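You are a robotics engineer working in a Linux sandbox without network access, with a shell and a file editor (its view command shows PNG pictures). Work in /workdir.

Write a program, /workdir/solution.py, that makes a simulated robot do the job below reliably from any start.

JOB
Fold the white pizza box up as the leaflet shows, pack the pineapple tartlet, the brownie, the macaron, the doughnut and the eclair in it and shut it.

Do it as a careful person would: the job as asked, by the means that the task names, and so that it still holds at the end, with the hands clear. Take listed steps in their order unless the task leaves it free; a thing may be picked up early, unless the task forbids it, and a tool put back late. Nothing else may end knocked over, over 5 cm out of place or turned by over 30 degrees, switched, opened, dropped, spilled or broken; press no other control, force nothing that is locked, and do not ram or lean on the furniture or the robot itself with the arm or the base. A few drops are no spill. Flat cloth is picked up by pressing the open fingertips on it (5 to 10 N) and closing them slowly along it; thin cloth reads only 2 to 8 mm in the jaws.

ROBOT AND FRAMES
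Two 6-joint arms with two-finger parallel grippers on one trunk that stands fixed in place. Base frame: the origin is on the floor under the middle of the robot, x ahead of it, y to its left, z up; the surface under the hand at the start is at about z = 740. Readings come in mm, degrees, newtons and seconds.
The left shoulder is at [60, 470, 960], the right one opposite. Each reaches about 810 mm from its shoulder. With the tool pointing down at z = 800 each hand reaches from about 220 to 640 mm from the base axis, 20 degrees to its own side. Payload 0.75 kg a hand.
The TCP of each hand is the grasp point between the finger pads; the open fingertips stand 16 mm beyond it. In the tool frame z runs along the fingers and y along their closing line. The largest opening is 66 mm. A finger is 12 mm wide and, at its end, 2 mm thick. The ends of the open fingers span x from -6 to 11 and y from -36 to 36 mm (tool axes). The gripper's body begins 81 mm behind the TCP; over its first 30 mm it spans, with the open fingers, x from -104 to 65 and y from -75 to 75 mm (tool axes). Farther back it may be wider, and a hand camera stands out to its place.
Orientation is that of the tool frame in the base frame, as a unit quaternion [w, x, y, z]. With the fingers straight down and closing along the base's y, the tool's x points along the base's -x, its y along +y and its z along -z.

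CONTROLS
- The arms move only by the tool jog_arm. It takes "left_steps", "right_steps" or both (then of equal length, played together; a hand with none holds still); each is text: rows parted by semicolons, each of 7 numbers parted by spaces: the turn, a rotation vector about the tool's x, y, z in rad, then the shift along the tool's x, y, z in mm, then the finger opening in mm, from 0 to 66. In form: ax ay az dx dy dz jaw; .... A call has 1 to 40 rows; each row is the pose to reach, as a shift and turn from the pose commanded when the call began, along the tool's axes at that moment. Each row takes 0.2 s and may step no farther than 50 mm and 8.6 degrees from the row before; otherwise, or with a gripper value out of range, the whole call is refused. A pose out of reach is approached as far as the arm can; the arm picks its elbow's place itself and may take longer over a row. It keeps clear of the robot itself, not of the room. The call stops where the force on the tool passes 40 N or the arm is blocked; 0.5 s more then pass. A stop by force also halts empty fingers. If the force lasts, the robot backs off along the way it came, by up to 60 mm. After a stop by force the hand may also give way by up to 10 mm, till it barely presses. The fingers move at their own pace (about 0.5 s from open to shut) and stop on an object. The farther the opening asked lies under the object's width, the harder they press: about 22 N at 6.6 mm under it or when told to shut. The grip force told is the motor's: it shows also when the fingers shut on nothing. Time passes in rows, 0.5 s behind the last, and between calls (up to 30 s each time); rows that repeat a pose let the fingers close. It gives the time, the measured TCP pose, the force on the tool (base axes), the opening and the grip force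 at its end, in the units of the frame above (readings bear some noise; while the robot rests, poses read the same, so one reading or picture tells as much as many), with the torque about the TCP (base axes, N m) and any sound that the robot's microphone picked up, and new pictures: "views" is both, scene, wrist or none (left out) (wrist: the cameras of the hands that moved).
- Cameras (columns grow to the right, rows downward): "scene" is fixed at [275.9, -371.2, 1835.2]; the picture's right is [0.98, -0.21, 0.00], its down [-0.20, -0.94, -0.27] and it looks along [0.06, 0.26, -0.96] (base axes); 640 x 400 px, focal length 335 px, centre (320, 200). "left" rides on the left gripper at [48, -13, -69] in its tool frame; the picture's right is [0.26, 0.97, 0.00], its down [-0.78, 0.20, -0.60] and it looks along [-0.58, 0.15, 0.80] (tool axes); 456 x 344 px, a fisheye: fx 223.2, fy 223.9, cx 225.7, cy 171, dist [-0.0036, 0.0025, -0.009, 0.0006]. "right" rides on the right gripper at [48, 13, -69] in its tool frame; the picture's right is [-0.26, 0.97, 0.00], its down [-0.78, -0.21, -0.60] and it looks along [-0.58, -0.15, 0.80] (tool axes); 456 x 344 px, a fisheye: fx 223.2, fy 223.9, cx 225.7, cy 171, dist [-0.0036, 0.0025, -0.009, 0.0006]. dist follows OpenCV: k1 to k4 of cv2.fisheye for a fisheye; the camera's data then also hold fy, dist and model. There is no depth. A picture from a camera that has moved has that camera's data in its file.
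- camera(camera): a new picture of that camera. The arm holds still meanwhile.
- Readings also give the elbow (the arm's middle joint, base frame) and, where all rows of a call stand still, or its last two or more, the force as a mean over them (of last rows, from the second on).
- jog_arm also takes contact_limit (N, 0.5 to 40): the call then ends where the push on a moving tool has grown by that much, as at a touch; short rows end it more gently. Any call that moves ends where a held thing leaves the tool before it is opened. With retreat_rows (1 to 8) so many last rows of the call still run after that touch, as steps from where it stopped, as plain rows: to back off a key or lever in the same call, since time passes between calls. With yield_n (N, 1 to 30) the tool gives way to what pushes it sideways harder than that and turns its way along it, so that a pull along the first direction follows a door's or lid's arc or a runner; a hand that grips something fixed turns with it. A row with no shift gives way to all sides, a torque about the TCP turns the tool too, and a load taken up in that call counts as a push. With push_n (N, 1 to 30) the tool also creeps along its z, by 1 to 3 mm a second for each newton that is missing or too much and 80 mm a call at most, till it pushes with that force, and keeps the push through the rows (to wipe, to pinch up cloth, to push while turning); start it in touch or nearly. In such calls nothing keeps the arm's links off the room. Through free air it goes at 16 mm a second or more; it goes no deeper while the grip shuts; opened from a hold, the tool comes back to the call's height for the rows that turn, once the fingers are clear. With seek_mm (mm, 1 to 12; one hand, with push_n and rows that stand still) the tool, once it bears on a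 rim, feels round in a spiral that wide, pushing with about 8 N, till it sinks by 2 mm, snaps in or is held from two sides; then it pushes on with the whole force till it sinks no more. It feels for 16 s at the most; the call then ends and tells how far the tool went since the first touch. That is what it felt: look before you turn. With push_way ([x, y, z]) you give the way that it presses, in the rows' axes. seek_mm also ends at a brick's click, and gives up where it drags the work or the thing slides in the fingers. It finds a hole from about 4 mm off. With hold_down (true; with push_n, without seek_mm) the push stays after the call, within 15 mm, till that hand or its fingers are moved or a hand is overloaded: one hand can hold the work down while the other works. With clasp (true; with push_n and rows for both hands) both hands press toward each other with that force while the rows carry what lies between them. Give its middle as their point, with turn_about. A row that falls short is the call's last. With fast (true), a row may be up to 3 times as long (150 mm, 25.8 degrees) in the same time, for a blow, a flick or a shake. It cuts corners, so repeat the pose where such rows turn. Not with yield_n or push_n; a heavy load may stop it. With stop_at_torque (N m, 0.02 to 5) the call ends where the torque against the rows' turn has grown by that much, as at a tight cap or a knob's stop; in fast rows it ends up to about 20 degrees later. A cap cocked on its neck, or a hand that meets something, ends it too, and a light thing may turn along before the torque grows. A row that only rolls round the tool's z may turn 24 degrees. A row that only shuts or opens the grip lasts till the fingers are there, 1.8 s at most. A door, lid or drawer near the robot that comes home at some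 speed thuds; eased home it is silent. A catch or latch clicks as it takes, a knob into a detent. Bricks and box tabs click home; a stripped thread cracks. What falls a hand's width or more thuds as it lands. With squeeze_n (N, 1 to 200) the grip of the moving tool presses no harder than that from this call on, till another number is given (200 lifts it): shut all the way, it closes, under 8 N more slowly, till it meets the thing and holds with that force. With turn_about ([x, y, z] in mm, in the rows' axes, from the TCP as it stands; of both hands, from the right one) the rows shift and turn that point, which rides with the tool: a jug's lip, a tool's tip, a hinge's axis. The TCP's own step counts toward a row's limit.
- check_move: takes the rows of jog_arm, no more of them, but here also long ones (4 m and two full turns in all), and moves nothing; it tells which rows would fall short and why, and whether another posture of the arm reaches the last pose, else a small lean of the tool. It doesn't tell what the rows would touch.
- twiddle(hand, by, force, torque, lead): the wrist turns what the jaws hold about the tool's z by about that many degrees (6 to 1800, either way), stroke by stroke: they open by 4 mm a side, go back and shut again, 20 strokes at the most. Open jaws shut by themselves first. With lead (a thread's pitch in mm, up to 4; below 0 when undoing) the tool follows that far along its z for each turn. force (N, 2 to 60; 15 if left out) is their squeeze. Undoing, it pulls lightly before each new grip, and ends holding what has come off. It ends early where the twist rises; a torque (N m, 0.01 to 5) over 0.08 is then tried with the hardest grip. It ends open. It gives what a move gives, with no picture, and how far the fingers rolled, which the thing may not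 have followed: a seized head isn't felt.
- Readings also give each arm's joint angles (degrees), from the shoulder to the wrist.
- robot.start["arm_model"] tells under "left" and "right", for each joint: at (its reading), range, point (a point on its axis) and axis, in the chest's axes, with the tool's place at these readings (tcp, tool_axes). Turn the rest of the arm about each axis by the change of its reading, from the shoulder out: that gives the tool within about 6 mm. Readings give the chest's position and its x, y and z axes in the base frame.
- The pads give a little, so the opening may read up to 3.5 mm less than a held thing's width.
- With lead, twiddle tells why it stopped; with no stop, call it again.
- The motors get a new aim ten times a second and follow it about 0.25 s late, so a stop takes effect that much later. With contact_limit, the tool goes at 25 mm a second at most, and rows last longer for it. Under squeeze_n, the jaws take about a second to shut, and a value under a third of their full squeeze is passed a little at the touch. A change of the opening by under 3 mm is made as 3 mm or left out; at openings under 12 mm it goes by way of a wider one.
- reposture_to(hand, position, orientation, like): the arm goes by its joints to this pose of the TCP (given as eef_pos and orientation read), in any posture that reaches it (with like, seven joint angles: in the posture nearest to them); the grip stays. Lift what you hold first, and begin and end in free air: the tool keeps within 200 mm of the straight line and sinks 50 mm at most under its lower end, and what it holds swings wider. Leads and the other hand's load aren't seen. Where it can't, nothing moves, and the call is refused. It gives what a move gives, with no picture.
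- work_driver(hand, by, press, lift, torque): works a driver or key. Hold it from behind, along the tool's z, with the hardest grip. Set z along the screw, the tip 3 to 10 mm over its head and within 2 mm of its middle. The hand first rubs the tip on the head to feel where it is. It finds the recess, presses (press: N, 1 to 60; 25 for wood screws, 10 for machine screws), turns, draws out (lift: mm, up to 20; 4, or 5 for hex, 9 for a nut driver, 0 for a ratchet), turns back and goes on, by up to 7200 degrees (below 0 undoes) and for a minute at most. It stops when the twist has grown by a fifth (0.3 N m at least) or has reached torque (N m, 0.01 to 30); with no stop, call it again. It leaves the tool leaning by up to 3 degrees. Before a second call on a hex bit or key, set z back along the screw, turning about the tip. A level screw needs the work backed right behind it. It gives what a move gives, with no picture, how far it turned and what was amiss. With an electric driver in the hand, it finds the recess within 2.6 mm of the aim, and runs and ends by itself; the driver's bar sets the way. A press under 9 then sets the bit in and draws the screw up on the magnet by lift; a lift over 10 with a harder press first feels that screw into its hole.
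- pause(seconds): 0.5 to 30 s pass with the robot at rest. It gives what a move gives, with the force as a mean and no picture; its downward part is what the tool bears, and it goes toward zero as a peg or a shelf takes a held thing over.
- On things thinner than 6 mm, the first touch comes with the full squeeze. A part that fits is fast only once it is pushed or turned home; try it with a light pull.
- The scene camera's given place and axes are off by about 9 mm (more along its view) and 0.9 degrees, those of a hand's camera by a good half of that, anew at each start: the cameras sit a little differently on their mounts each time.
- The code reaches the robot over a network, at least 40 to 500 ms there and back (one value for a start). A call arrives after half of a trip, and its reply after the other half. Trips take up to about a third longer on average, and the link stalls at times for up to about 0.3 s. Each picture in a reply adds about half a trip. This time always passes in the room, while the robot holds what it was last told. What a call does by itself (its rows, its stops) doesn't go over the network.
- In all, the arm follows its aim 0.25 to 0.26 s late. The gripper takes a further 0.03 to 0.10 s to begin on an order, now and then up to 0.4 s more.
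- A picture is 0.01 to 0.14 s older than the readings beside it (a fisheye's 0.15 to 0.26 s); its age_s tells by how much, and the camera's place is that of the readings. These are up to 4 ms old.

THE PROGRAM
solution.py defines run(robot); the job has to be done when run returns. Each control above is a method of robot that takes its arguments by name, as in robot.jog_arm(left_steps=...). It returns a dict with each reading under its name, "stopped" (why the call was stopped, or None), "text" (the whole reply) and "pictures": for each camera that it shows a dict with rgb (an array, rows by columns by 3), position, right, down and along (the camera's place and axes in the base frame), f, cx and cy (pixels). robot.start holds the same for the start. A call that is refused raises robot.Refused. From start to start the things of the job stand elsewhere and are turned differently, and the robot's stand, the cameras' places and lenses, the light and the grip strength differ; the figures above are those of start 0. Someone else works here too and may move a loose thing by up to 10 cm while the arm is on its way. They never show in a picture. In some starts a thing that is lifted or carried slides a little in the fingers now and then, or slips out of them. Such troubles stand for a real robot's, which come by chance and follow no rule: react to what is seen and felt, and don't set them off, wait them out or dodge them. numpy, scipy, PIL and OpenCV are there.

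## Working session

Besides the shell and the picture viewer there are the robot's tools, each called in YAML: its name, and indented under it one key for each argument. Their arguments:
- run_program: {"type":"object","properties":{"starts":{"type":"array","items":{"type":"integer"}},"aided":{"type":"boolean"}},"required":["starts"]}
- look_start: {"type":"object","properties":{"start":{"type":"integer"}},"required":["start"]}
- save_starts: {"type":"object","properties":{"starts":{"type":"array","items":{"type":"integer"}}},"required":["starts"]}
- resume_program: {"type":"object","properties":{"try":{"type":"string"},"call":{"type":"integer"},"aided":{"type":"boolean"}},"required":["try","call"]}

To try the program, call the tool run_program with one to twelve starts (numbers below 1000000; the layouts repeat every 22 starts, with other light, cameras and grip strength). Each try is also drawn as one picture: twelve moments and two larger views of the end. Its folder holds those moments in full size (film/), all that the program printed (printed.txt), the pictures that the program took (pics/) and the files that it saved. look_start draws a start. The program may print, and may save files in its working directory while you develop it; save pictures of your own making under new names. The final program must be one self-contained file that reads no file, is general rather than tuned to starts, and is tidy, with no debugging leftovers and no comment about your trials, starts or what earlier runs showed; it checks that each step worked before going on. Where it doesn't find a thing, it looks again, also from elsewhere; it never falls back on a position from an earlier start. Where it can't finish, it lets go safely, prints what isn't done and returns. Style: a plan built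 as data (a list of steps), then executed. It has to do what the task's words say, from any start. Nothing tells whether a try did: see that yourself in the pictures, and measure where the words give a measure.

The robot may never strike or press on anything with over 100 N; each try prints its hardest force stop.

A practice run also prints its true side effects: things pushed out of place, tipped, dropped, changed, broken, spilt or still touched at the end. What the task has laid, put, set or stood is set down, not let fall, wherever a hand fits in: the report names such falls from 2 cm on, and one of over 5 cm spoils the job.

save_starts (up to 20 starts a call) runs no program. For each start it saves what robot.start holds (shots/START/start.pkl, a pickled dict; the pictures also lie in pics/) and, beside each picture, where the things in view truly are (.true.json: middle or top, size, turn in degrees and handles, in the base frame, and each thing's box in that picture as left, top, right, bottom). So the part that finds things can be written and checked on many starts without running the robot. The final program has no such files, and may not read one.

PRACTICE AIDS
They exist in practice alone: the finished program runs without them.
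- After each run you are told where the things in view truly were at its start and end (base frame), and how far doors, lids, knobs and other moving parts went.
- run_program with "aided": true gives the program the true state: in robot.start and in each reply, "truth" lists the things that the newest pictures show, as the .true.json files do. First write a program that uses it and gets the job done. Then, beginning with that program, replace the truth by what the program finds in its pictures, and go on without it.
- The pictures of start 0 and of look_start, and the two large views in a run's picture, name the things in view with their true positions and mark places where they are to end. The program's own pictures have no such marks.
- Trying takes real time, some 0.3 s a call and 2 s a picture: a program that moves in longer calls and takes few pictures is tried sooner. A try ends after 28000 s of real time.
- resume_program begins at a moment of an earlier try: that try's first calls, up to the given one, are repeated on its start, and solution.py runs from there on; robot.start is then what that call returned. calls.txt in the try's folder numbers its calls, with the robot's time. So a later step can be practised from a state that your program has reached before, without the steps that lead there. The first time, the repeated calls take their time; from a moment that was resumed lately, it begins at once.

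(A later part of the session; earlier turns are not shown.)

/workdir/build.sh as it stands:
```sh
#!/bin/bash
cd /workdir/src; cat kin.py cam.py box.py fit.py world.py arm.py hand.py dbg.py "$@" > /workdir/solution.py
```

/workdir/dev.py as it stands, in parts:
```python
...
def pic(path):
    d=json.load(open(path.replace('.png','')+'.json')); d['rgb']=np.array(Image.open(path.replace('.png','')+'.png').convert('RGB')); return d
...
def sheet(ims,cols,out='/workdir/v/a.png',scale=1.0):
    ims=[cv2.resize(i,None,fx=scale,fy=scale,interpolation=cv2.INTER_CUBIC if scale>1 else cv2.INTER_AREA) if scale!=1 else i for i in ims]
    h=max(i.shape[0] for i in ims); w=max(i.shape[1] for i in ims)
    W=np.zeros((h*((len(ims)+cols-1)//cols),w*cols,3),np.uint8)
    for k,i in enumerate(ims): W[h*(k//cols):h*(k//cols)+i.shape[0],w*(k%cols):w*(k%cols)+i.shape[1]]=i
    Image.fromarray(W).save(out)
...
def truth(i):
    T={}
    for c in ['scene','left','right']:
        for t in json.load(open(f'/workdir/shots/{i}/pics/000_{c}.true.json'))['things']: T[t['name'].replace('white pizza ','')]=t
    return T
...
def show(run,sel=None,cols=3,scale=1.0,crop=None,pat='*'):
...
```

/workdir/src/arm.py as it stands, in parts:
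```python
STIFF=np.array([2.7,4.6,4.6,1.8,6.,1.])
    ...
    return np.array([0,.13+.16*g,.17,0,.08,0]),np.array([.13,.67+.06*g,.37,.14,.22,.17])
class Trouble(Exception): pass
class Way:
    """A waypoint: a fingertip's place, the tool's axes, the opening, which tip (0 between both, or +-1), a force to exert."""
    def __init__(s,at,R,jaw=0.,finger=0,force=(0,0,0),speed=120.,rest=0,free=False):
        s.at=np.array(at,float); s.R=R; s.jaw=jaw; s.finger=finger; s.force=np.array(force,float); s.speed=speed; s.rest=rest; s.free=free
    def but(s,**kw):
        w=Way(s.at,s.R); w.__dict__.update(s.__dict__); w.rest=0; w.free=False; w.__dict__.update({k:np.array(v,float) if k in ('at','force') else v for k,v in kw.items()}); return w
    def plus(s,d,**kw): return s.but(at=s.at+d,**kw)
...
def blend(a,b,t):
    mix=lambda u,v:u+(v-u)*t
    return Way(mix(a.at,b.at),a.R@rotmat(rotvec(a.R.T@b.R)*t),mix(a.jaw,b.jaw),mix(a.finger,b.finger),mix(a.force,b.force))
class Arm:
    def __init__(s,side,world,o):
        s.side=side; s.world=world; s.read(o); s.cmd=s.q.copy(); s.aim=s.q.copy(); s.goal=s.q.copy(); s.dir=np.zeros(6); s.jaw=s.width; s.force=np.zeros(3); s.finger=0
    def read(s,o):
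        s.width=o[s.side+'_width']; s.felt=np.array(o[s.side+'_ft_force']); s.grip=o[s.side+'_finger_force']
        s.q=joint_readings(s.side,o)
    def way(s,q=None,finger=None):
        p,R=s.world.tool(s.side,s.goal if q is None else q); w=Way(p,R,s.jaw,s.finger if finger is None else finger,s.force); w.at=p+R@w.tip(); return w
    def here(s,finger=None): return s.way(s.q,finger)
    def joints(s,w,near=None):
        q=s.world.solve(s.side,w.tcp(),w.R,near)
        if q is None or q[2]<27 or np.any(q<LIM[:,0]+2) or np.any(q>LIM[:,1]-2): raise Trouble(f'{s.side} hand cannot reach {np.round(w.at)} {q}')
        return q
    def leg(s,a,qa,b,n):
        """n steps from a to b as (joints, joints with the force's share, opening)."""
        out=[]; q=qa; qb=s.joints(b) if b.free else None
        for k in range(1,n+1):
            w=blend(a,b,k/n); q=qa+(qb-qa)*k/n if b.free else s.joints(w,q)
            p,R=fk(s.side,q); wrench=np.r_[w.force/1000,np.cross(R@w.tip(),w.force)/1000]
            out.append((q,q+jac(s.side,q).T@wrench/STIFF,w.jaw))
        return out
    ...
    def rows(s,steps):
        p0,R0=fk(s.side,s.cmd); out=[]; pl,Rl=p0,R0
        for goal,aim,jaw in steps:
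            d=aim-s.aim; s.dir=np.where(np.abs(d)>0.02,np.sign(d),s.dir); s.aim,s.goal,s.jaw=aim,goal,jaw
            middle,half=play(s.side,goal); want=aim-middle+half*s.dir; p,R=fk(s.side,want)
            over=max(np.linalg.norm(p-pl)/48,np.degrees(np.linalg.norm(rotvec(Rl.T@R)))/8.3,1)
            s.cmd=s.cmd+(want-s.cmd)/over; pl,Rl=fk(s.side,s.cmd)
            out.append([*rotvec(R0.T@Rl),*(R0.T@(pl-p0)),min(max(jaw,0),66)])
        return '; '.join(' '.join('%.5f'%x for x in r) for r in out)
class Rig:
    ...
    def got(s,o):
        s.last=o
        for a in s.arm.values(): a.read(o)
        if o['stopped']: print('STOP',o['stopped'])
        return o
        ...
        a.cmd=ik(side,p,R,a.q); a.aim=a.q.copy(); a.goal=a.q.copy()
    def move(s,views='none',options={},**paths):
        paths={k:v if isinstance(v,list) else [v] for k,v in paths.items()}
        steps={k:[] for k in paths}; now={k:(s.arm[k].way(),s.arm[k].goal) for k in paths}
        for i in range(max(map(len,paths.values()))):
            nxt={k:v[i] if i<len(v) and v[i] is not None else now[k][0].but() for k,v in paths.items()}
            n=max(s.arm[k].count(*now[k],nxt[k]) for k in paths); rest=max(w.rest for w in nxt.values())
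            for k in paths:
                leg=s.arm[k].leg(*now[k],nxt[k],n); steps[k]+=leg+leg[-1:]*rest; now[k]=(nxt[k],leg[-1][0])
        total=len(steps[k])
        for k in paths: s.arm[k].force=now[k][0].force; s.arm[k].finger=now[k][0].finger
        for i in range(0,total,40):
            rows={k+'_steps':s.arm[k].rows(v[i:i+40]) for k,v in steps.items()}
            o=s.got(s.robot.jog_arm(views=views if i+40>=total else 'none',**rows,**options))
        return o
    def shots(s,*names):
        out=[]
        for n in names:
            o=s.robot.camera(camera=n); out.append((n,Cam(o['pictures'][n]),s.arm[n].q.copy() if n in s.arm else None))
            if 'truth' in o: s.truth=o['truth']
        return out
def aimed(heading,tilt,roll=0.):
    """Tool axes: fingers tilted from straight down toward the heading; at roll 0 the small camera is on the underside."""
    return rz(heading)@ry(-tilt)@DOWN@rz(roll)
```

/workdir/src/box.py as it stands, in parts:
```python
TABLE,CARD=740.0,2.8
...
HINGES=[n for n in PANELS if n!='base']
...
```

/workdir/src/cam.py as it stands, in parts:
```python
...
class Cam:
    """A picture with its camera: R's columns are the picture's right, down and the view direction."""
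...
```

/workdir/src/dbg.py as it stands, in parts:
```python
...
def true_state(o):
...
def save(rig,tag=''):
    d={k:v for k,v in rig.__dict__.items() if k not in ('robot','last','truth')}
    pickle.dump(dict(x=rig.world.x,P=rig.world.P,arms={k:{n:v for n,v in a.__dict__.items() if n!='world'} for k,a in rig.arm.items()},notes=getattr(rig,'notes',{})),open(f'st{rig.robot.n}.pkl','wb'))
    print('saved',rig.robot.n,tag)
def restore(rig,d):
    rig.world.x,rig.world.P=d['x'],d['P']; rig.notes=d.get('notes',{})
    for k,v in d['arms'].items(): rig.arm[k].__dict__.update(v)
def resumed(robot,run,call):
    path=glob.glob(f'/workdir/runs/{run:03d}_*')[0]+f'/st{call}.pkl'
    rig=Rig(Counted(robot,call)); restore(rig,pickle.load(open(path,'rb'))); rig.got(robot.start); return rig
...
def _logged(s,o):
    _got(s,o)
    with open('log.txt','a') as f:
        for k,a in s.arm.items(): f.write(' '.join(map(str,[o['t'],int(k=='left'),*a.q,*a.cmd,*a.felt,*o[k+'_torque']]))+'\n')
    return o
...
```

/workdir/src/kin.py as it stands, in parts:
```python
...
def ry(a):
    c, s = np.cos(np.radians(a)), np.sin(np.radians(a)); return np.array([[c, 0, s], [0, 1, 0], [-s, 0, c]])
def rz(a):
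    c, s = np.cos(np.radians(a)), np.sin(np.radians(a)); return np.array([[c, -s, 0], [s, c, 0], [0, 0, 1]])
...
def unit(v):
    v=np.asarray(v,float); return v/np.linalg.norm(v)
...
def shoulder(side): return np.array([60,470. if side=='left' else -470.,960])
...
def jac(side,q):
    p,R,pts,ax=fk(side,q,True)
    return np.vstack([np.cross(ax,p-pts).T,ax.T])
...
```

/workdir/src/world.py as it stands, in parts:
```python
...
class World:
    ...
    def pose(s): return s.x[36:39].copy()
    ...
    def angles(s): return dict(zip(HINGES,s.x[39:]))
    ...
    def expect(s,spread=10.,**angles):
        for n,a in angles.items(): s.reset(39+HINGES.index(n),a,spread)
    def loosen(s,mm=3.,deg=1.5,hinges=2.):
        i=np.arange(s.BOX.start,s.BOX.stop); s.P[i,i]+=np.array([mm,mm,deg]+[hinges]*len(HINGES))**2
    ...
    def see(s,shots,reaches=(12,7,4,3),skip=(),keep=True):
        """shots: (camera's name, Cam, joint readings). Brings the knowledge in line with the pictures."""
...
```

```bash
cd /workdir && python - <<'EOF'
from dev import *
ims=[]
for i in range(22):
    T=truth(i); b=T.get('box'); t=T.get('baking tray')
    s=f"{i} box {b['centre'][:2]} {b['yaw']%360-180:.0f}" if b else f'{i} nobox'
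    if t:
        C=np.array([[a*100,c*125,0] for a in(-1,1) for c in(-1,1)])@rz(t['yaw']).T+t['centre']
        k=C[:,1].argsort()
        s+=f" tray {t['centre'][:2]} {t['yaw']} low {C[k[0],:2].round()} {C[k[1],:2].round()}"
    s+=' '+str([(n,v['centre'][:2],v['yaw']) for n,v in T.items() if 'box' not in n and n not in('baking tray','pineapple tartlet','brownie','macaron','doughnut','eclair') and 'moves' not in v])
    print(s)
    ims.append(pic(f'shots/{i}/pics/000_scene')['rgb'])
sheet(ims[:20],4,scale=.6)
EOF
```

```text
0 box [472.0, -190.0] -1 tray [406.0, 286.0] 167.0 low [475. 142.] [280. 187.] []
1 box [431.0, -83.0] -17 tray [432.0, 352.0] 58.0 low [485. 201.] [273. 333.] []
2 box [441.0, -81.0] -6 tray [448.0, 323.0] 68.0 low [526. 183.] [295. 277.] []
3 box [420.0, -80.0] 16 []
4 box [383.0, -135.0] -29 tray [413.0, 320.0] 17.0 low [354. 171.] [545. 230.] []
5 box [423.0, -127.0] -24 tray [345.0, 307.0] -90.0 low [470. 207.] [220. 207.] []
6 box [371.0, -109.0] 3 tray [407.0, 319.0] -105.0 low [502. 190.] [260. 255.] []
7 box [410.0, -76.0] -28 tray [424.0, 312.0] -161.0 low [370. 161.] [559. 226.] []
8 box [409.0, -105.0] -38 tray [401.0, 308.0] -138.0 low [410. 148.] [559. 282.] []
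9 box [496.0, -24.0] 7 tray [411.0, 311.0] 89.0 low [534. 209.] [284. 213.] []
10 box [426.0, -47.0] -4 tray [417.0, 338.0] -76.0 low [320. 211.] [562. 271.] []
11 box [420.0, -24.0] 5 []
12 box [364.0, -58.0] 13 tray [393.0, 333.0] -166.0 low [326. 188.] [520. 236.] []
13 box [428.0, -79.0] -17 tray [443.0, 324.0] 165.0 low [507. 177.] [314. 229.] []
14 box [362.0, -108.0] -1 tray [388.0, 312.0] -4.0 low [479. 180.] [280. 194.] [('leaflet', [710.0, 214.0], -85.0)]
15 box [451.0, -61.0] -11 tray [417.0, 304.0] 14.0 low [350. 159.] [544. 207.] []
16 box [394.0, -139.0] 1 tray [453.0, 297.0] 90.0 low [578. 197.] [328. 197.] []
17 box [406.0, -76.0] 3 tray [457.0, 339.0] -40.0 low [453. 179.] [300. 308.] []
18 box [470.0, -120.0] 7 tray [463.0, 282.0] -103.0 low [562. 156.] [319. 213.] []
19 box [438.0, -189.0] 16 tray [418.0, 280.0] 84.0 low [532. 167.] [283. 194.] [('leaflet', [752.0, 117.0], -94.0)]
20 box [435.0, -40.0] 17 tray [461.0, 319.0] -103.0 low [560. 193.] [317. 250.] []
21 box [406.0, -97.0] 31 tray [415.0, 312.0] 57.0 low [465. 160.] [256. 296.] []
```

View /workdir/v/a.png

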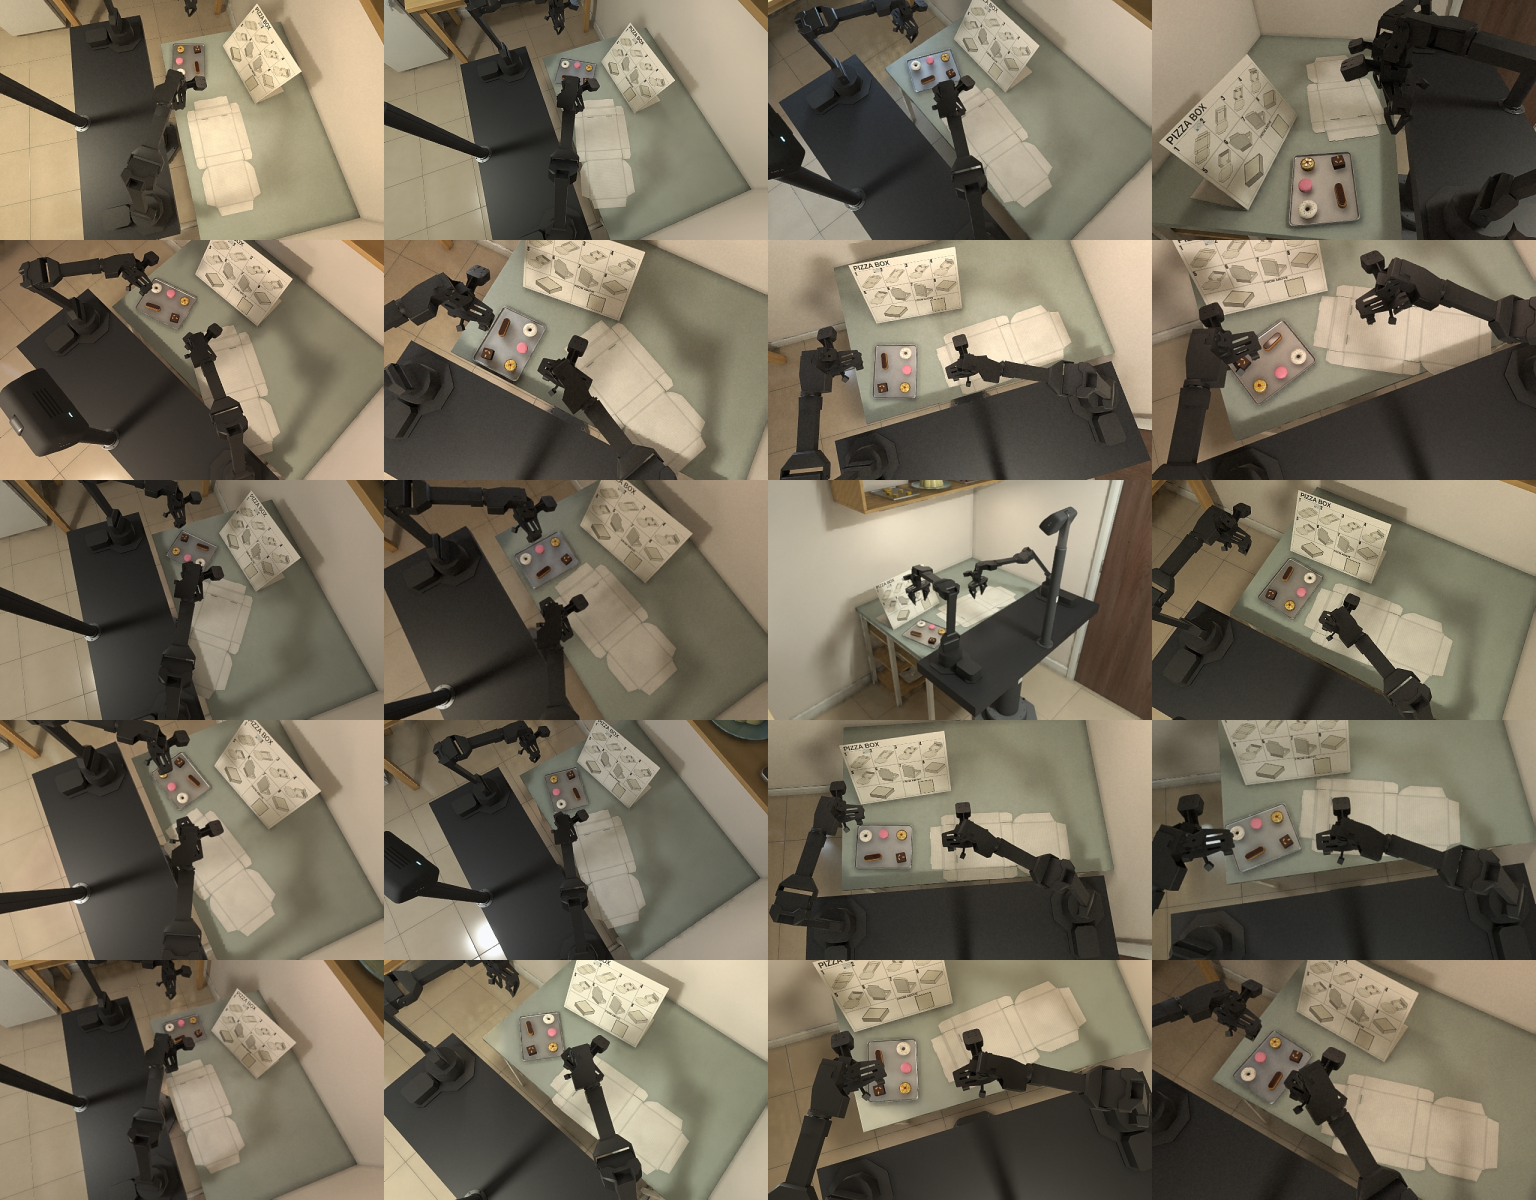

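```bash
cd /workdir && python - <<'EOF'
s=open('src/arm.py').read()
s=s.replace("""def __init__(s,at,R,jaw=0.,finger=0,force=(0,0,0),speed=120.,rest=0,free=False):
        s.at=np.array(at,float); s.R=R;""","""def __init__(s,at,R,jaw=0.,finger=0,force=(0,0,0),speed=120.,rest=0,free=False,pinch=False):
        s.pinch=pinch; s.at=np.array(at,float); s.R=R;""")
s=s.replace("mix(a.force,b.force))","mix(a.force,b.force),pinch=b.pinch)")
s=s.replace("s.force=np.zeros(3); s.finger=0\n","s.force=np.zeros(3); s.finger=0; s.pinch=False\n")
s=s.replace("w=Way(p,R,s.jaw,s.finger if finger is None else finger,s.force); w.at","w=Way(p,R,s.jaw if q is None else s.width,s.finger if finger is None else finger,s.force,pinch=s.pinch); w.at")
s=s.replace("out.append((q,q+jac(s.side,q).T@wrench/STIFF,w.jaw))","out.append((q,q+jac(s.side,q).T@wrench/STIFF,w.jaw,w.pinch))")
s=s.replace("for goal,aim,jaw in steps:","for goal,aim,jaw,pinch in steps:")
s=s.replace("s.aim,s.goal,s.jaw=aim,goal,jaw","s.aim,s.goal,s.jaw,s.pinch=aim,goal,jaw,pinch")
s=s.replace("min(max(jaw,0),66)])","0. if pinch else min(max(jaw,0),66)])")
s=s.replace("""            o=s.got(s.robot.jog_arm(views=views if i+40>=total else 'none',**rows,**options))
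""","""            o=s.got(s.robot.jog_arm(views=views if i+40>=total else 'none',**rows,**options))
            if o['stopped']:
                for k in paths: s.arm[k].halt()
                raise Stopped(o['stopped'])
""")
s=s.replace("class Trouble(Exception): pass","class Trouble(Exception): pass\nclass Stopped(Trouble): pass")
s=s.replace("    def way(s,q=None","    def halt(s):\n        s.cmd,s.aim,s.goal=s.q.copy(),s.q.copy(),s.q.copy(); s.force=np.zeros(3)\n    def way(s,q=None")
s=s.replace("def move(s,views='none',options={},**paths):\n        paths={k:v if isinstance(v,list) else [v] for k,v in paths.items()}","def move(s,views='none',left=None,right=None,**options):\n        paths={k:v if isinstance(v,list) else [v] for k,v in (('left',left),('right',right)) if v is not None}")
s=s.replace("""    def shots(s,*names):""","""    def at(s,u,v,z): return np.r_[s.world.pose[:2],TABLE]+rz(s.world.pose[2])@[u,v,z]
    def local(s,p): return rz(-s.world.pose[2])@(p-np.r_[s.world.pose[:2],TABLE])
    @property
    def axes(s): return rz(s.world.pose[2])
    def shots(s,*names):""")
open('src/arm.py','w').write(s)
s=open('src/dbg.py').read()
s=s.replace("    for k,v in d['arms'].items(): rig.arm[k].__dict__.update(v)","    for k,v in d['arms'].items(): rig.arm[k].__dict__.update(v)")
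s+='''
def tell(rig,tag,arms='r',names=None):
    o=rig.last; T=true_state(o); out=[str(tag),'t%.0f'%o['t']]
    for k,a in rig.arm.items():
        if k[0] in arms:
            h,g=a.here(),a.way(); out.append(f"|{k[0]} {rig.local(h.at)} off {rig.axes.T@(h.at-g.at)} w {a.width}/{a.jaw:.1f} g {a.grip} F {a.felt}")
    out+=[f'{k}={v}' for k,v in T.items() if (k=='pose' or (abs(v)>1.5 if names is None else k in names))]
    print(*out,*[l[:150] for l in o['text'].split('\\n') if 'sound' in l.lower() or 'click' in l or 'heard' in l])
def cheat(rig,pose=True):
    T=true_state(rig.last); W=rig.world
    if pose and 'pose' in T: W.x[36:39]=T['pose'][0],T['pose'][1],T['pose'][3]
    for k,v in T.items():
        if k in HINGES: W.expect(2.,**{k:v})
'''
open('src/dbg.py','w').write(s)
EOF
cat > src/e9.py <<'EOF'
def reaching(side,p,tilt,roll=0.):
    d=p-shoulder(side); return aimed(np.degrees(np.arctan2(d[1],d[0])),tilt,roll)
def drag(rig,goal,spots,N=8):
    W=rig.world; p0=W.pose; at=lambda pose,k:np.r_[pose[:2],TABLE+CARD]+rz(pose[2])@[*spots[k],0]
    way=lambda pose,k,**kw:Way(at(pose,k),reaching(k,at(pose,k),25),14,**kw)
    rig.move(**{k:[way(p0,k).plus([0,0,25],free=True),way(p0,k,speed=40),way(p0,k,force=(0,0,-N),rest=1)] for k in spots}); tell(rig,'pressed','lr')
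    paths={}
    for k in spots:
        d=unit(at(goal,k)-at(p0,k)); paths[k]=[way(p0+(goal-p0)*t,k,force=np.array([0,0,-N])+d*N*.6,speed=50) for t in np.linspace(.1,1,10)]
    rig.move(**paths); tell(rig,'dragged','lr')
    rig.move(**{k:[rig.arm[k].here().but(force=(0,0,0)),rig.arm[k].here().plus([0,0,70],force=(0,0,0),jaw=66,rest=2)] for k in spots},views='wrist'); tell(rig,'up','lr')
    W.x[36:39]=goal; W.loosen(12,3,0)
    glance(rig,(20,12,7,4,3))
def glance(rig,reaches=(10,6,4,3)):
    o=rig.last; cams,ms=rig.world.see([(k,Cam(p),rig.arm[k].q) for k,p in o['pictures'].items()],reaches)
    print('seen',rig.world.pose,{k:round(v) for k,v in rig.world.angles.items() if abs(v)>2},[(len(m['weight']),round(m['weight'].mean(),2)) for m in ms if m],true_state(o).get('pose'))
def side_wall(rig,name,v,side='right'):
    W=rig.world; arm=rig.arm[side]; s=-1 if name=='sideN' else 1; Lw=51.2
    R=lambda a:rig.axes@ry(-s*a)@aimed(0,0,-90)
    a=11.
    pin=lambda al,w,**kw:Way(rig.at(s*(101.6-a),v,CARD+max(0,1.8*np.sin(np.radians(al)))),R(al),w,s,**kw)
    rig.move(**{side:pin(-2,66).plus([0,0,25],free=True,rest=2)},views='wrist'); W.loosen(2,.5,0); glance(rig)
    F=(0,0,-20)
    rig.move(**{side:[pin(-2,66).plus([0,0,6]),pin(-2,66,speed=25),pin(-2,66,force=F,rest=1)]}); tell(rig,'landed')
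    rig.move(**{side:pin(-2,59,force=F,pinch=True,rest=5)},squeeze_n=10); tell(rig,'pinched')
    w0=arm.width; aa=w0+2.5-Lw
    def width(al):
        al=np.radians(al); return aa*np.cos(al)+np.sqrt(Lw**2-(aa*np.sin(al))**2)-2.5
    for als in ((5,10,15),(20,25,30),(35,40),(45,50)):
        rig.move(**{side:[pin(x,width(x),force=F,pinch=True) for x in als]}); tell(rig,als[-1])
    rig.move(**{side:pin(50,66,force=F,rest=1)},squeeze_n=200); tell(rig,'open')
    def fit(theta,depth=None,al=None):
        t=np.radians(theta); E=np.array([-Lw*np.cos(t)-1.4*np.sin(t)-a,Lw*np.sin(t)-1.4*np.cos(t)-1.4]); r=np.hypot(*E); d=np.arctan2(E[1],-E[0])
        if depth is None: depth=r*np.sin(d-np.radians(al))
        x=np.arcsin(min(depth/r,1)); return depth,np.degrees(d-x),r*np.cos(x)-.098*depth-2.
    for top in (92,115):
        th=true_state(rig.last)[name]
        rig.move(**{side:pin(0,min(66,max(arm.jaw,fit(th,al=0)[2]+10)),force=F)}); tell(rig,'back')
        th=true_state(rig.last)[name]; depth=fit(th,al=0)[0]
        for part in np.array_split(np.linspace(th,top,9),3):
            rig.move(**{side:[pin(*fit(t,depth)[1:],force=F) for t in part]}); tell(rig,'want %.0f al %.0f'%(part[-1],fit(part[-1],depth)[1]))
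        al=fit(top,depth)[1]
        rig.move(**{side:pin(al/2,56 if top<100 else 36,force=F,rest=1)}); tell(rig,'open')
    rig.move(**{side:[pin(5,40,force=F),pin(5,40),pin(5,40).plus([0,0,70],rest=2)]},views='wrist'); tell(rig,'away')
    W.expect(10,**{name:90}); W.loosen(3,1,0); glance(rig)
def run(robot):
    rig=resumed(robot,6,5)
    drag(rig,np.array([390,-100,0.]),{'left':(-30,150),'right':(0,-260)}); save(rig,'dragged')
    rig.move(left=Way([380,150,860],reaching('left',np.array([380,150,860]),25),66,free=True))
    side_wall(rig,'sideN',-60); save(rig,'N')
EOF
./build.sh e9.py; python -c "import solution"
```

```text
(no output)
```

resume_program:
  try: "006_start10"
  call: 5
  aided: true

```text
start 10: the program crashed; ended at 29 s after 6 calls; force stops 1, the hardest at 40 N; side effects: sweets box lid is still touched; picture: runs/021_start10/film.png
truly, at the start (base frame, mm): white pizza box middle [426.0, -47.0, 741.0], turned 176.0 degrees; pineapple tartlet middle [353.0, 271.0, 756.0], turned -76.0 degrees; white pizza box inside top [426.0, -49.0, 743.0], turned 176.0 degrees; brownie middle [329.0, 370.0, 755.0], turned -64.0 degrees; macaron middle [433.0, 284.0, 756.0], turned -76.0 degrees; doughnut middle [508.0, 310.0, 754.0], turned -76.0 degrees; eclair middle [449.0, 397.0, 755.0], turned -68.0 degrees; white pizza box right side middle [299.0, -37.0, 741.0], turned to 0.0 degrees (shut 90.0, open 0.0); white pizza box right front ear middle [310.0, 95.0, 741.0], turned to -0.0 degrees (shut 90.0, open 0.0); white pizza box front wall middle [436.0, 85.0, 741.0], turned to -0.0 degrees (shut 90.0, open 0.0); white pizza box wall top middle [439.0, 113.0, 741.0], turned to -0.0 degrees (shut 90.0, open 0.0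); white pizza box right back ear middle [289.0, -169.0, 741.0], turned to 0.0 degrees (shut 90.0, open 0.0); white pizza box inner wall middle [441.0, 142.0, 741.0], turned to 0.0 degrees (shut 90.0, open 0.0); baking tray middle [417.0, 338.0, 746.0], turned -76.0 degrees; white pizza box back wall middle [416.0, -179.0, 741.0], turned to -0.0 degrees (shut 90.0, open 0.0); white pizza box left side middle [553.0, -57.0, 741.0], turned to 0.0 degrees (shut 90.0, open 0.0)
truly, at the end (base frame, mm): white pizza box middle [397.0, -86.0, 742.0], turned -180.0 degrees; pineapple tartlet middle [353.0, 271.0, 756.0], turned -76.0 degrees; white pizza box inside top [397.0, -88.0, 743.0], turned -180.0 degrees; brownie middle [329.0, 370.0, 755.0], turned -64.0 degrees; macaron middle [433.0, 284.0, 756.0], turned -76.0 degrees; doughnut middle [508.0, 310.0, 754.0], turned -76.0 degrees; eclair middle [449.0, 397.0, 755.0], turned -68.0 degrees; white pizza box lid middle [398.0, -346.0, 741.0], turned to 0.0 degrees (shut 90.0, open 0.0); white pizza box inner wall middle [397.0, 103.0, 742.0], turned to 0.0 degrees (shut 90.0, open 0.0); white pizza box right lid wing middle [280.0, -349.0, 742.0], turned to 0.4 degrees (shut 90.0, open 0.0); white pizza box back wall middle [398.0, -219.0, 741.0], turned to -0.0 degrees (shut 90.0, open 0.0); white pizza box left lid wing middle [515.0, -349.0, 742.0], turned to 0.2 degrees (shut 90.0, open 0.0); white pizza box wall top middle [397.0, 75.0, 742.0], turned to 0.5 degrees (shut 90.0, open 0.0); white pizza box lid flap middle [398.0, -468.0, 742.0], turned to 0.1 degrees (shut 90.0, open 0.0); white pizza box front wall middle [397.0, 46.0, 742.0], turned to -0.0 degrees (shut 90.0, open 0.0); white pizza box right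 back ear middle [271.0, -218.0, 742.0], turned to 0.0 degrees (shut 90.0, open 0.0)
truly, parts that move: white pizza box right side turns from 90 (shut) to 0 (open) degrees: 0 at the start, 0 to 0 on the way, 0 at the end; white pizza box right front ear turns from 90 (shut) to 0 (open) degrees: -0 at the start, -0 to -0 on the way, 0 at the end; white pizza box front wall turns from 90 (shut) to 0 (open) degrees: -0 at the start, -0 to -0 on the way, -0 at the end; white pizza box wall top turns from 90 (shut) to 0 (open) degrees: -0 at the start, -0 to 0.5 on the way, 0.5 at the end; white pizza box right back ear turns from 90 (shut) to 0 (open) degrees: 0 at the start, 0 to 0 on the way, 0 at the end; white pizza box inner wall turns from 90 (shut) to 0 (open) degrees: 0 at the start, 0 to 0 on the way, 0 at the end; white pizza box back wall turns from 90 (shut) to 0 (open) degrees: -0 at the start, -0 to -0 on the way, -0 at the end; white pizza box left side turns from 90 (shut) to 0 (open) degrees: 0 at the start, 0 to 0 on the way, 0 at the end
pressed t19 |l [-28.9 150.3   4.3] off [1.1 0.3 1.5] w 14.3/14.0 g 0.1 F [ 6.9 -7.8 12. ] |r [   1.6 -259.5    6. ] off [1.6 0.5 3.2] w 14.0/14.0 g 0.0 F [ 5.   1.7 16. ] pose=[427.0, -47.0, 742.0, -4.0, 0]
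dragged t22 |l [-78.3  94.9   4.4] off [1.2 0.8 1.6] w 14.3/14.0 g 0.2 F [-0.8 10.1 10.8] |r [ -14.8 -312.6    5.7] off [ 0.8 -0.7  2.9] w 14.0/14.0 g 0.1 F [8.1 3.2 2.8] pose=[390.0, -91.0, 742.0, 0.0, 0]
up t24 |l [-78.2  94.3  31. ] off [  0.1  -0.6 -43.3] w 31.1/66.0 g 0.1 F [  6.4 -10.3  -6.1] |r [ -13.9 -311.    19.5] off [  0.8   1.6 -56.3] w 31.1/66.0 g 0.2 F [ 3.3 -0.2 -9.5] pose=[389.0, -92.0, 742.0, 0.0, 0]
seen [394.  -94.1  -0.3] {} [(32, np.float64(0.74)), (71, np.float64(0.74))] [389.0, -92.0, 742.0, 0.0, 0]
saved 8 dragged
seen [393.1 -93.8  -0.3] {} [(36, np.float64(0.82))] [389.0, -92.0, 742.0, 0.0, 0]
STOP stopped in row 4 (right hand): the force on the tool passed its limit at 40 N (the readings are from after the stop); the commanded pose is now the measured one
Traceback (most recent call last):
  File "solution.py", line 544, in run
    side_wall(rig,'sideN',-60); save(rig,'N')
    ~~~~~~~~~^^^^^^^^^^^^^^^^^
  File "solution.py", line 518, in side_wall
    rig.move(**{side:[pin(-2,66).plus([0,0,6]),pin(-2,66,speed=25),pin(-2,66,force=F,rest=1)]}); tell(rig,'landed')
    ~~~~~~~~^^^^^^^^^^^^^^^^^^^^^^^^^^^^^^^^^^^^^^^^^^^^^^^^^^^^^^^^^^^^^^^^^^^^^^^^^^^^^^^^^^^
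  File "solution.py", line 383, in move
    raise Stopped(o['stopped'])
<run_path>.Stopped: stopped in row 4 (right hand): the force on the tool passed its limit at 40 N (the readings are from after the stop); the commanded pose is now the measured one
```

```bash
cd /workdir && cut -c1-900 runs/021_start10/calls.txt | tail -8; cat runs/021_start10/log.txt | cut -c1-400 | tail -8
```

```text
4 10.0 s jog_arm
5 15.5 s jog_arm
6 19.2 s jog_arm
7 22.3 s jog_arm
8 24.2 s jog_arm
9 26.0 s jog_arm
10 27.2 s jog_arm
11 28.6 s jog_arm
24.2 1 54.23259084543133 32.98968780834869 101.77222963124592 0.3046799281525638 21.654769492687663 -0.7 54.07881611712662 24.88499774756642 100.30942807601838 -0.021497069693211357 28.352275309308354 -0.33416275626082337 6.4 -10.3 -6.1 -0.18 -0.07 0.04
24.2 0 17.604006003839658 16.24564091590129 140.4334070247956 -4.400112098321405 -0.9490797087234807 8.0 17.53886501300396 2.4621920871488334 138.94928914550826 3.981430763674196 12.234068107029007 -0.4168851227901432 3.3 -0.2 -9.5 0.16 -0.29 0.0
26.0 1 45.211970451568476 18.17637121980426 117.6882926459915 -0.6979866135712959 21.797755177405786 0.7 44.9450537785695 9.877276168930099 115.42003278917197 -0.4436705630100638 29.33885308952152 0.4727563268513586 7.7 -8.6 -4.7 0.07 0.12 0.02
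26.0 0 17.598065405479648 16.210670813008544 140.4350502856009 -4.500054228920548 -0.9476035466670913 8.0 17.53886501300396 2.4621920871488334 138.94928914550826 3.981430763674196 12.234068107029007 -0.4168851227901432 3.5 -0.3 -10.1 0.06 -0.27 -0.03
27.2 1 45.158346950736224 17.998777055234033 117.8651390625029 -0.7069971035366964 21.850430019429968 0.7 44.9450537785695 9.877276168930099 115.42003278917197 -0.4436705630100638 29.33885308952152 0.4727563268513586 7.2 -7.7 -4.3 0.1 0.11 0.02
27.2 0 19.870269452673757 17.133866569630875 139.47910508385516 -6.29995240115001 -0.16687986891841117 8.2 57.44794287085466 24.331959536663437 113.70319443570128 0.04519694530459628 41.2898308291048 -28.8994698601126 -8.9 -3.2 3.8 0.02 -0.11 -0.01
28.6 1 45.13119489648063 17.936633292475584 117.94426352953059 -0.7116769060464301 21.83359895158076 0.7 44.9450537785695 9.877276168930099 115.42003278917197 -0.4436705630100638 29.33885308952152 0.4727563268513586 -1.5 1.8 -1.0 -0.13 -0.16 -0.05
28.6 0 20.22809549955211 20.532889964520816 138.06987517774562 -1.3010585733487028 -3.675917076249355 3.7 57.56698203512523 29.757210039096268 115.41201733734964 0.2612157222264603 37.03738892260913 -28.166312889120526 -2.1 -0.3 4.5 0.39 0.12 0.22
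```

```bash
cd /workdir && python - <<'EOF'
s=open('src/arm.py').read()
s=s.replace("""            if o['stopped']:
                for k in paths: s.arm[k].halt()
                raise Stopped(o['stopped'])
""","""            if o['stopped'] or 'commanded pose is now' in o['text']:
                for k in paths: s.arm[k].halt()
                raise Stopped(o['text'][:600])
""")
s=s.replace("if q is None or q[2]<27 or","if q is None or q[2]<27 or q[4]<12 or")
open('src/arm.py','w').write(s)
s=open('src/e9.py').read()
s=s.replace("""def reaching(side,p,tilt,roll=0.):
    d=p-shoulder(side); return aimed(np.degrees(np.arctan2(d[1],d[0])),tilt,roll)
""","""def reaching(side,p,roll=0.):
    d=p-shoulder(side); return aimed(np.degrees(np.arctan2(d[1],d[0])),np.clip((np.hypot(*d[:2])-440)/5,0,50),roll)
""").replace("at(pose,k),25),14","at(pose,k)),14").replace("860]),25)","860]))")
open('src/e9.py','w').write(s)
s=open('src/dbg.py').read()
s=s.replace("    with open('log.txt','a') as f:","    if 'short' in o['text']: print('TEXT',o['text'][:500])\n    with open('log.txt','a') as f:")
open('src/dbg.py','w').write(s)
EOF
./build.sh e9.py; python -c "import solution"
```

```text
(no output)
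```

resume_program:
  try: "006_start10"
  call: 5
  aided: true

```text
start 10: the program crashed; ended at 47 s after 15 calls; force stops 0; side effects: sweets box is still touched; picture: runs/022_start10/film.png
truly, at the start (base frame, mm): white pizza box middle [426.0, -47.0, 741.0], turned 176.0 degrees; pineapple tartlet middle [353.0, 271.0, 756.0], turned -76.0 degrees; white pizza box inside top [426.0, -49.0, 743.0], turned 176.0 degrees; brownie middle [329.0, 370.0, 755.0], turned -64.0 degrees; macaron middle [433.0, 284.0, 756.0], turned -76.0 degrees; doughnut middle [508.0, 310.0, 754.0], turned -76.0 degrees; eclair middle [449.0, 397.0, 755.0], turned -68.0 degrees; white pizza box right side middle [299.0, -37.0, 741.0], turned to 0.0 degrees (shut 90.0, open 0.0); white pizza box right front ear middle [310.0, 95.0, 741.0], turned to -0.0 degrees (shut 90.0, open 0.0); white pizza box front wall middle [436.0, 85.0, 741.0], turned to -0.0 degrees (shut 90.0, open 0.0); white pizza box wall top middle [439.0, 113.0, 741.0], turned to -0.0 degrees (shut 90.0, open 0.0); white pizza box right back ear middle [289.0, -169.0, 741.0], turned to 0.0 degrees (shut 90.0, open 0.0); white pizza box inner wall middle [441.0, 142.0, 741.0], turned to 0.0 degrees (shut 90.0, open 0.0); baking tray middle [417.0, 338.0, 746.0], turned -76.0 degrees; white pizza box back wall middle [416.0, -179.0, 741.0], turned to -0.0 degrees (shut 90.0, open 0.0); white pizza box left side middle [553.0, -57.0, 741.0], turned to 0.0 degrees (shut 90.0, open 0.0)
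truly, at the end (base frame, mm): white pizza box middle [382.0, -95.0, 741.0], turned 178.0 degrees; pineapple tartlet middle [353.0, 271.0, 756.0], turned -76.0 degrees; white pizza box inside top [382.0, -96.0, 743.0], turned 178.0 degrees; brownie middle [329.0, 370.0, 755.0], turned -64.0 degrees; macaron middle [433.0, 284.0, 756.0], turned -76.0 degrees; doughnut middle [508.0, 310.0, 754.0], turned -76.0 degrees; eclair middle [449.0, 397.0, 755.0], turned -68.0 degrees; white pizza box right side middle [255.0, -91.0, 742.0], turned to 0.1 degrees (shut 90.0, open 0.0); white pizza box right back ear middle [251.0, -223.0, 742.0], turned to 0.3 degrees (shut 90.0, open 0.0); white pizza box back wall middle [378.0, -227.0, 741.0], turned to 0.1 degrees (shut 90.0, open 0.0); white pizza box inner wall middle [387.0, 95.0, 742.0], turned to -0.0 degrees (shut 90.0, open 0.0); white pizza box wall top middle [386.0, 67.0, 742.0], turned to 0.4 degrees (shut 90.0, open 0.0); white pizza box front wall middle [385.0, 38.0, 742.0], turned to 0.2 degrees (shut 90.0, open 0.0); white pizza box right front ear middle [258.0, 41.0, 742.0], turned to 0.2 degrees (shut 90.0, open 0.0); white pizza box right lid wing middle [258.0, -354.0, 742.0], turned to 0.1 degrees (shut 90.0, open 0.0); white pizza box lid middle [375.0, -354.0, 742.0], turned to -0.1 degrees (shut 90.0, open 0.0)
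truly, parts that move: white pizza box right side turns from 90 (shut) to 0 (open) degrees: 0 at the start, 0 to 0.5 on the way, 0.1 at the end; white pizza box right front ear turns from 90 (shut) to 0 (open) degrees: -0 at the start, -0 to 0.2 on the way, 0.2 at the end; white pizza box front wall turns from 90 (shut) to 0 (open) degrees: -0 at the start, -0 to 0.2 on the way, 0.2 at the end; white pizza box wall top turns from 90 (shut) to 0 (open) degrees: -0 at the start, -0 to 0.5 on the way, 0.4 at the end; white pizza box right back ear turns from 90 (shut) to 0 (open) degrees: 0 at the start, 0 to 0.3 on the way, 0.3 at the end; white pizza box inner wall turns from 90 (shut) to 0 (open) degrees: 0 at the start, 0 to 0 on the way, -0 at the end; white pizza box back wall turns from 90 (shut) to 0 (open) degrees: -0 at the start, -0 to 0.1 on the way, 0.1 at the end; white pizza box left side turns from 90 (shut) to 0 (open) degrees: 0 at the start, 0 to 0 on the way, 0 at the end
] off [-21.9  -8.9   1.9] w 11.9/57.9 g 0.1 F [-10.8  -8.3   3.6] pose=[371.0, -99.0, 741.0, 0.0, 0]
50 t41 |r [-111.8  -67.5   11.9] off [-21.2  -7.5   7.7] w 0.0/56.0 g 0.0 F [-12.4  -8.6   4.9] pose=[371.0, -99.0, 741.0, 0.0, 0]
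open t42 |r [-93.8 -61.2   3.7] off [-3.2 -1.2 -0.5] w 64.8/66.0 g 0.1 F [9.3 6.8 4.9] pose=[384.0, -94.0, 741.0, -1.0, 0]
back t44 |r [-94.2 -60.9   2.8] off [-3.6 -0.9 -0. ] w 65.5/66.0 g 0.0 F [3.8 9.9 9.5] pose=[384.0, -94.0, 741.0, -1.0, 0]
want 23 al 19 t46 |r [-95.6 -60.8   2.9] off [-5.  -0.8 -0.5] w 59.1/59.4 g 0.1 F [-10.2  -7.7  21.5] pose=[382.0, -95.0, 741.0, -2.0, 0]
want 58 al 49 t47 |r [-95.7 -61.2   3.6] off [-5.1 -1.2 -0.5] w 53.5/55.3 g 0.0 F [-12.2  -6.8  19.2] pose=[382.0, -95.0, 741.0, -2.0, 0]
Traceback (most recent call last):
  File "solution.py", line 545, in run
    side_wall(rig,'sideN',-60); save(rig,'N')
    ~~~~~~~~~^^^^^^^^^^^^^^^^^
  File "solution.py", line 536, in side_wall
    rig.move(**{side:[pin(*fit(t,depth)[1:],force=F) for t in part]}); tell(rig,'want %.0f al %.0f'%(part[-1],fit(part[-1],depth)[1]))
    ~~~~~~~~^^^^^^^^^^^^^^^^^^^^^^^^^^^^^^^^^^^^^^^^^^^^^^^^^^^^^^^^^
  File "solution.py", line 373, in move
    n=max(s.arm[k].count(*now[k],nxt[k]) for k in paths); rest=max(w.rest for w in nxt.values())
  File "solution.py", line 373, in <genexpr>
    n=max(s.arm[k].count(*now[k],nxt[k]) for k in paths); rest=max(w.rest for w in nxt.values())
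          ~~~~~~~~~~~~~~^^^^^^^^^^^^^^^^
  File "solution.py", line 344, in count
    poses=[fk(s.side,q) for q in [qa]+[x[0] for x in s.leg(a,qa,b,n)]]
                                                     ~~~~~^^^^^^^^^^
  File "solution.py", line 336, in leg
    w=blend(a,b,k/n); q=qa+(qb-qa)*k/n if b.free else s.joints(w,q)
                                                      ~~~~~~~~^^^^^
  File "solution.py", line 330, in joints
    if q is None or q[2]<27 or q[4]<12 or np.any(q<LIM[:,0]+2) or np.any(q>LIM[:,1]-2): raise Trouble(f'{s.side} hand cannot reach {np.round(w.at)} {q}')
                                                                                        ^^^^^^^^^^^^^^^^^^^^^^^^^^^^^^^^^^^^^^^^^^^^^^^^^^^^^^^^^^^^^^^^^
<run_path>.Trouble: right hand cannot reach [ 304. -156.  745.] [ 34.6  71.2  54.8  43.2 120.2 -55.9]
```

```bash
cd /workdir && cat runs/022_start10/printed.txt | head -20; python - <<'EOF'
from dev import *
show(22,cols=2,scale=1.5)
EOF
```

```text
pressed t19 |l [-29.2 150.9   3.4] off [0.8 0.9 0.6] w 14.3/14.0 g 0.1 F [ 5.8 -5.5 11.5] |r [   0.4 -261.3    3.2] off [ 0.4 -1.3  0.4] w 14.0/14.0 g 0.2 F [ 6.4  2.1 17.3] pose=[426.0, -47.0, 741.0, -4.0, 0]
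dragged t22 |l [-79.4  92.8   3.4] off [ 0.2 -1.3  0.6] w 14.3/14.0 g 0.0 F [1.9 5.4 9.4] |r [ -17.4 -315.6    3.3] off [-1.9 -3.7  0.5] w 14.0/14.0 g 0.4 F [ 9.7  2.7 -0.6] pose=[390.0, -93.0, 742.0, 0.0, 0]
up t25 |l [-79.9  92.3  75.7] off [-0.5 -0.5  2.3] w 66.1/66.0 g 0.0 F [-0.6  0.2 -6.3] |r [ -16.  -315.4   75.2] off [1.5 0.2 1.9] w 66.1/66.0 g 0.0 F [ 0.7 -0.2 -8. ] pose=[390.0, -94.0, 742.0, 0.0, 0]
seen [394.6 -96.2  -0.5] {} [(60, np.float64(0.84)), (113, np.float64(0.84))] [390.0, -94.0, 742.0, 0.0, 0]
saved 8 dragged
seen [395.4 -96.5  -0.6] {} [(72, np.float64(0.81))] [390.0, -94.0, 742.0, 0.0, 0]
landed t34 |r [-89.  -61.6   2.4] off [ 1.6 -1.6 -0.4] w 66.1/66.0 g 0.0 F [ 5.8  5.8 25.9] pose=[390.0, -94.0, 741.0, 0.0, 0]
pinched t35 |r [-89.8 -61.4   2.4] off [ 0.8 -1.4 -0.4] w 61.6/59.0 g 9.1 F [-3.1 -4.1 21.4] pose=[389.0, -94.0, 741.0, 0.0, 0]
15 t37 |r [-96.3 -62.8   2.9] off [-5.7 -2.8 -0.3] w 45.8/61.1 g 0.0 F [-3.1 -4.5 16.5] pose=[383.0, -95.0, 741.0, 0.0, 0]
30 t38 |r [-107.5  -66.2    3.6] off [-16.9  -6.2  -0.1] w 26.9/59.5 g 0.1 F [-6.7 -5.9  8.1] pose=[373.0, -98.0, 741.0, -1.0, 0]
40 t40 |r [-112.5  -68.9    5.9] off [-21.9  -8.9   1.9] w 11.9/57.9 g 0.1 F [-10.8  -8.3   3.6] pose=[371.0, -99.0, 741.0, 0.0, 0]
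50 t41 |r [-111.8  -67.5   11.9] off [-21.2  -7.5   7.7] w 0.0/56.0 g 0.0 F [-12.4  -8.6   4.9] pose=[371.0, -99.0, 741.0, 0.0, 0]
open t42 |r [-93.8 -61.2   3.7] off [-3.2 -1.2 -0.5] w 64.8/66.0 g 0.1 F [9.3 6.8 4.9] pose=[384.0, -94.0, 741.0, -1.0, 0]
back t44 |r [-94.2 -60.9   2.8] off [-3.6 -0.9 -0. ] w 65.5/66.0 g 0.0 F [3.8 9.9 9.5] pose=[384.0, -94.0, 741.0, -1.0, 0]
want 23 al 19 t46 |r [-95.6 -60.8   2.9] off [-5.  -0.8 -0.5] w 59.1/59.4 g 0.1 F [-10.2  -7.7  21.5] pose=[382.0, -95.0, 741.0, -2.0, 0]
want 58 al 49 t47 |r [-95.7 -61.2   3.6] off [-5.1 -1.2 -0.5] w 53.5/55.3 g 0.0 F [-12.2  -6.8  19.2] pose=[382.0, -95.0, 741.0, -2.0, 0]
Traceback (most recent call last):
```

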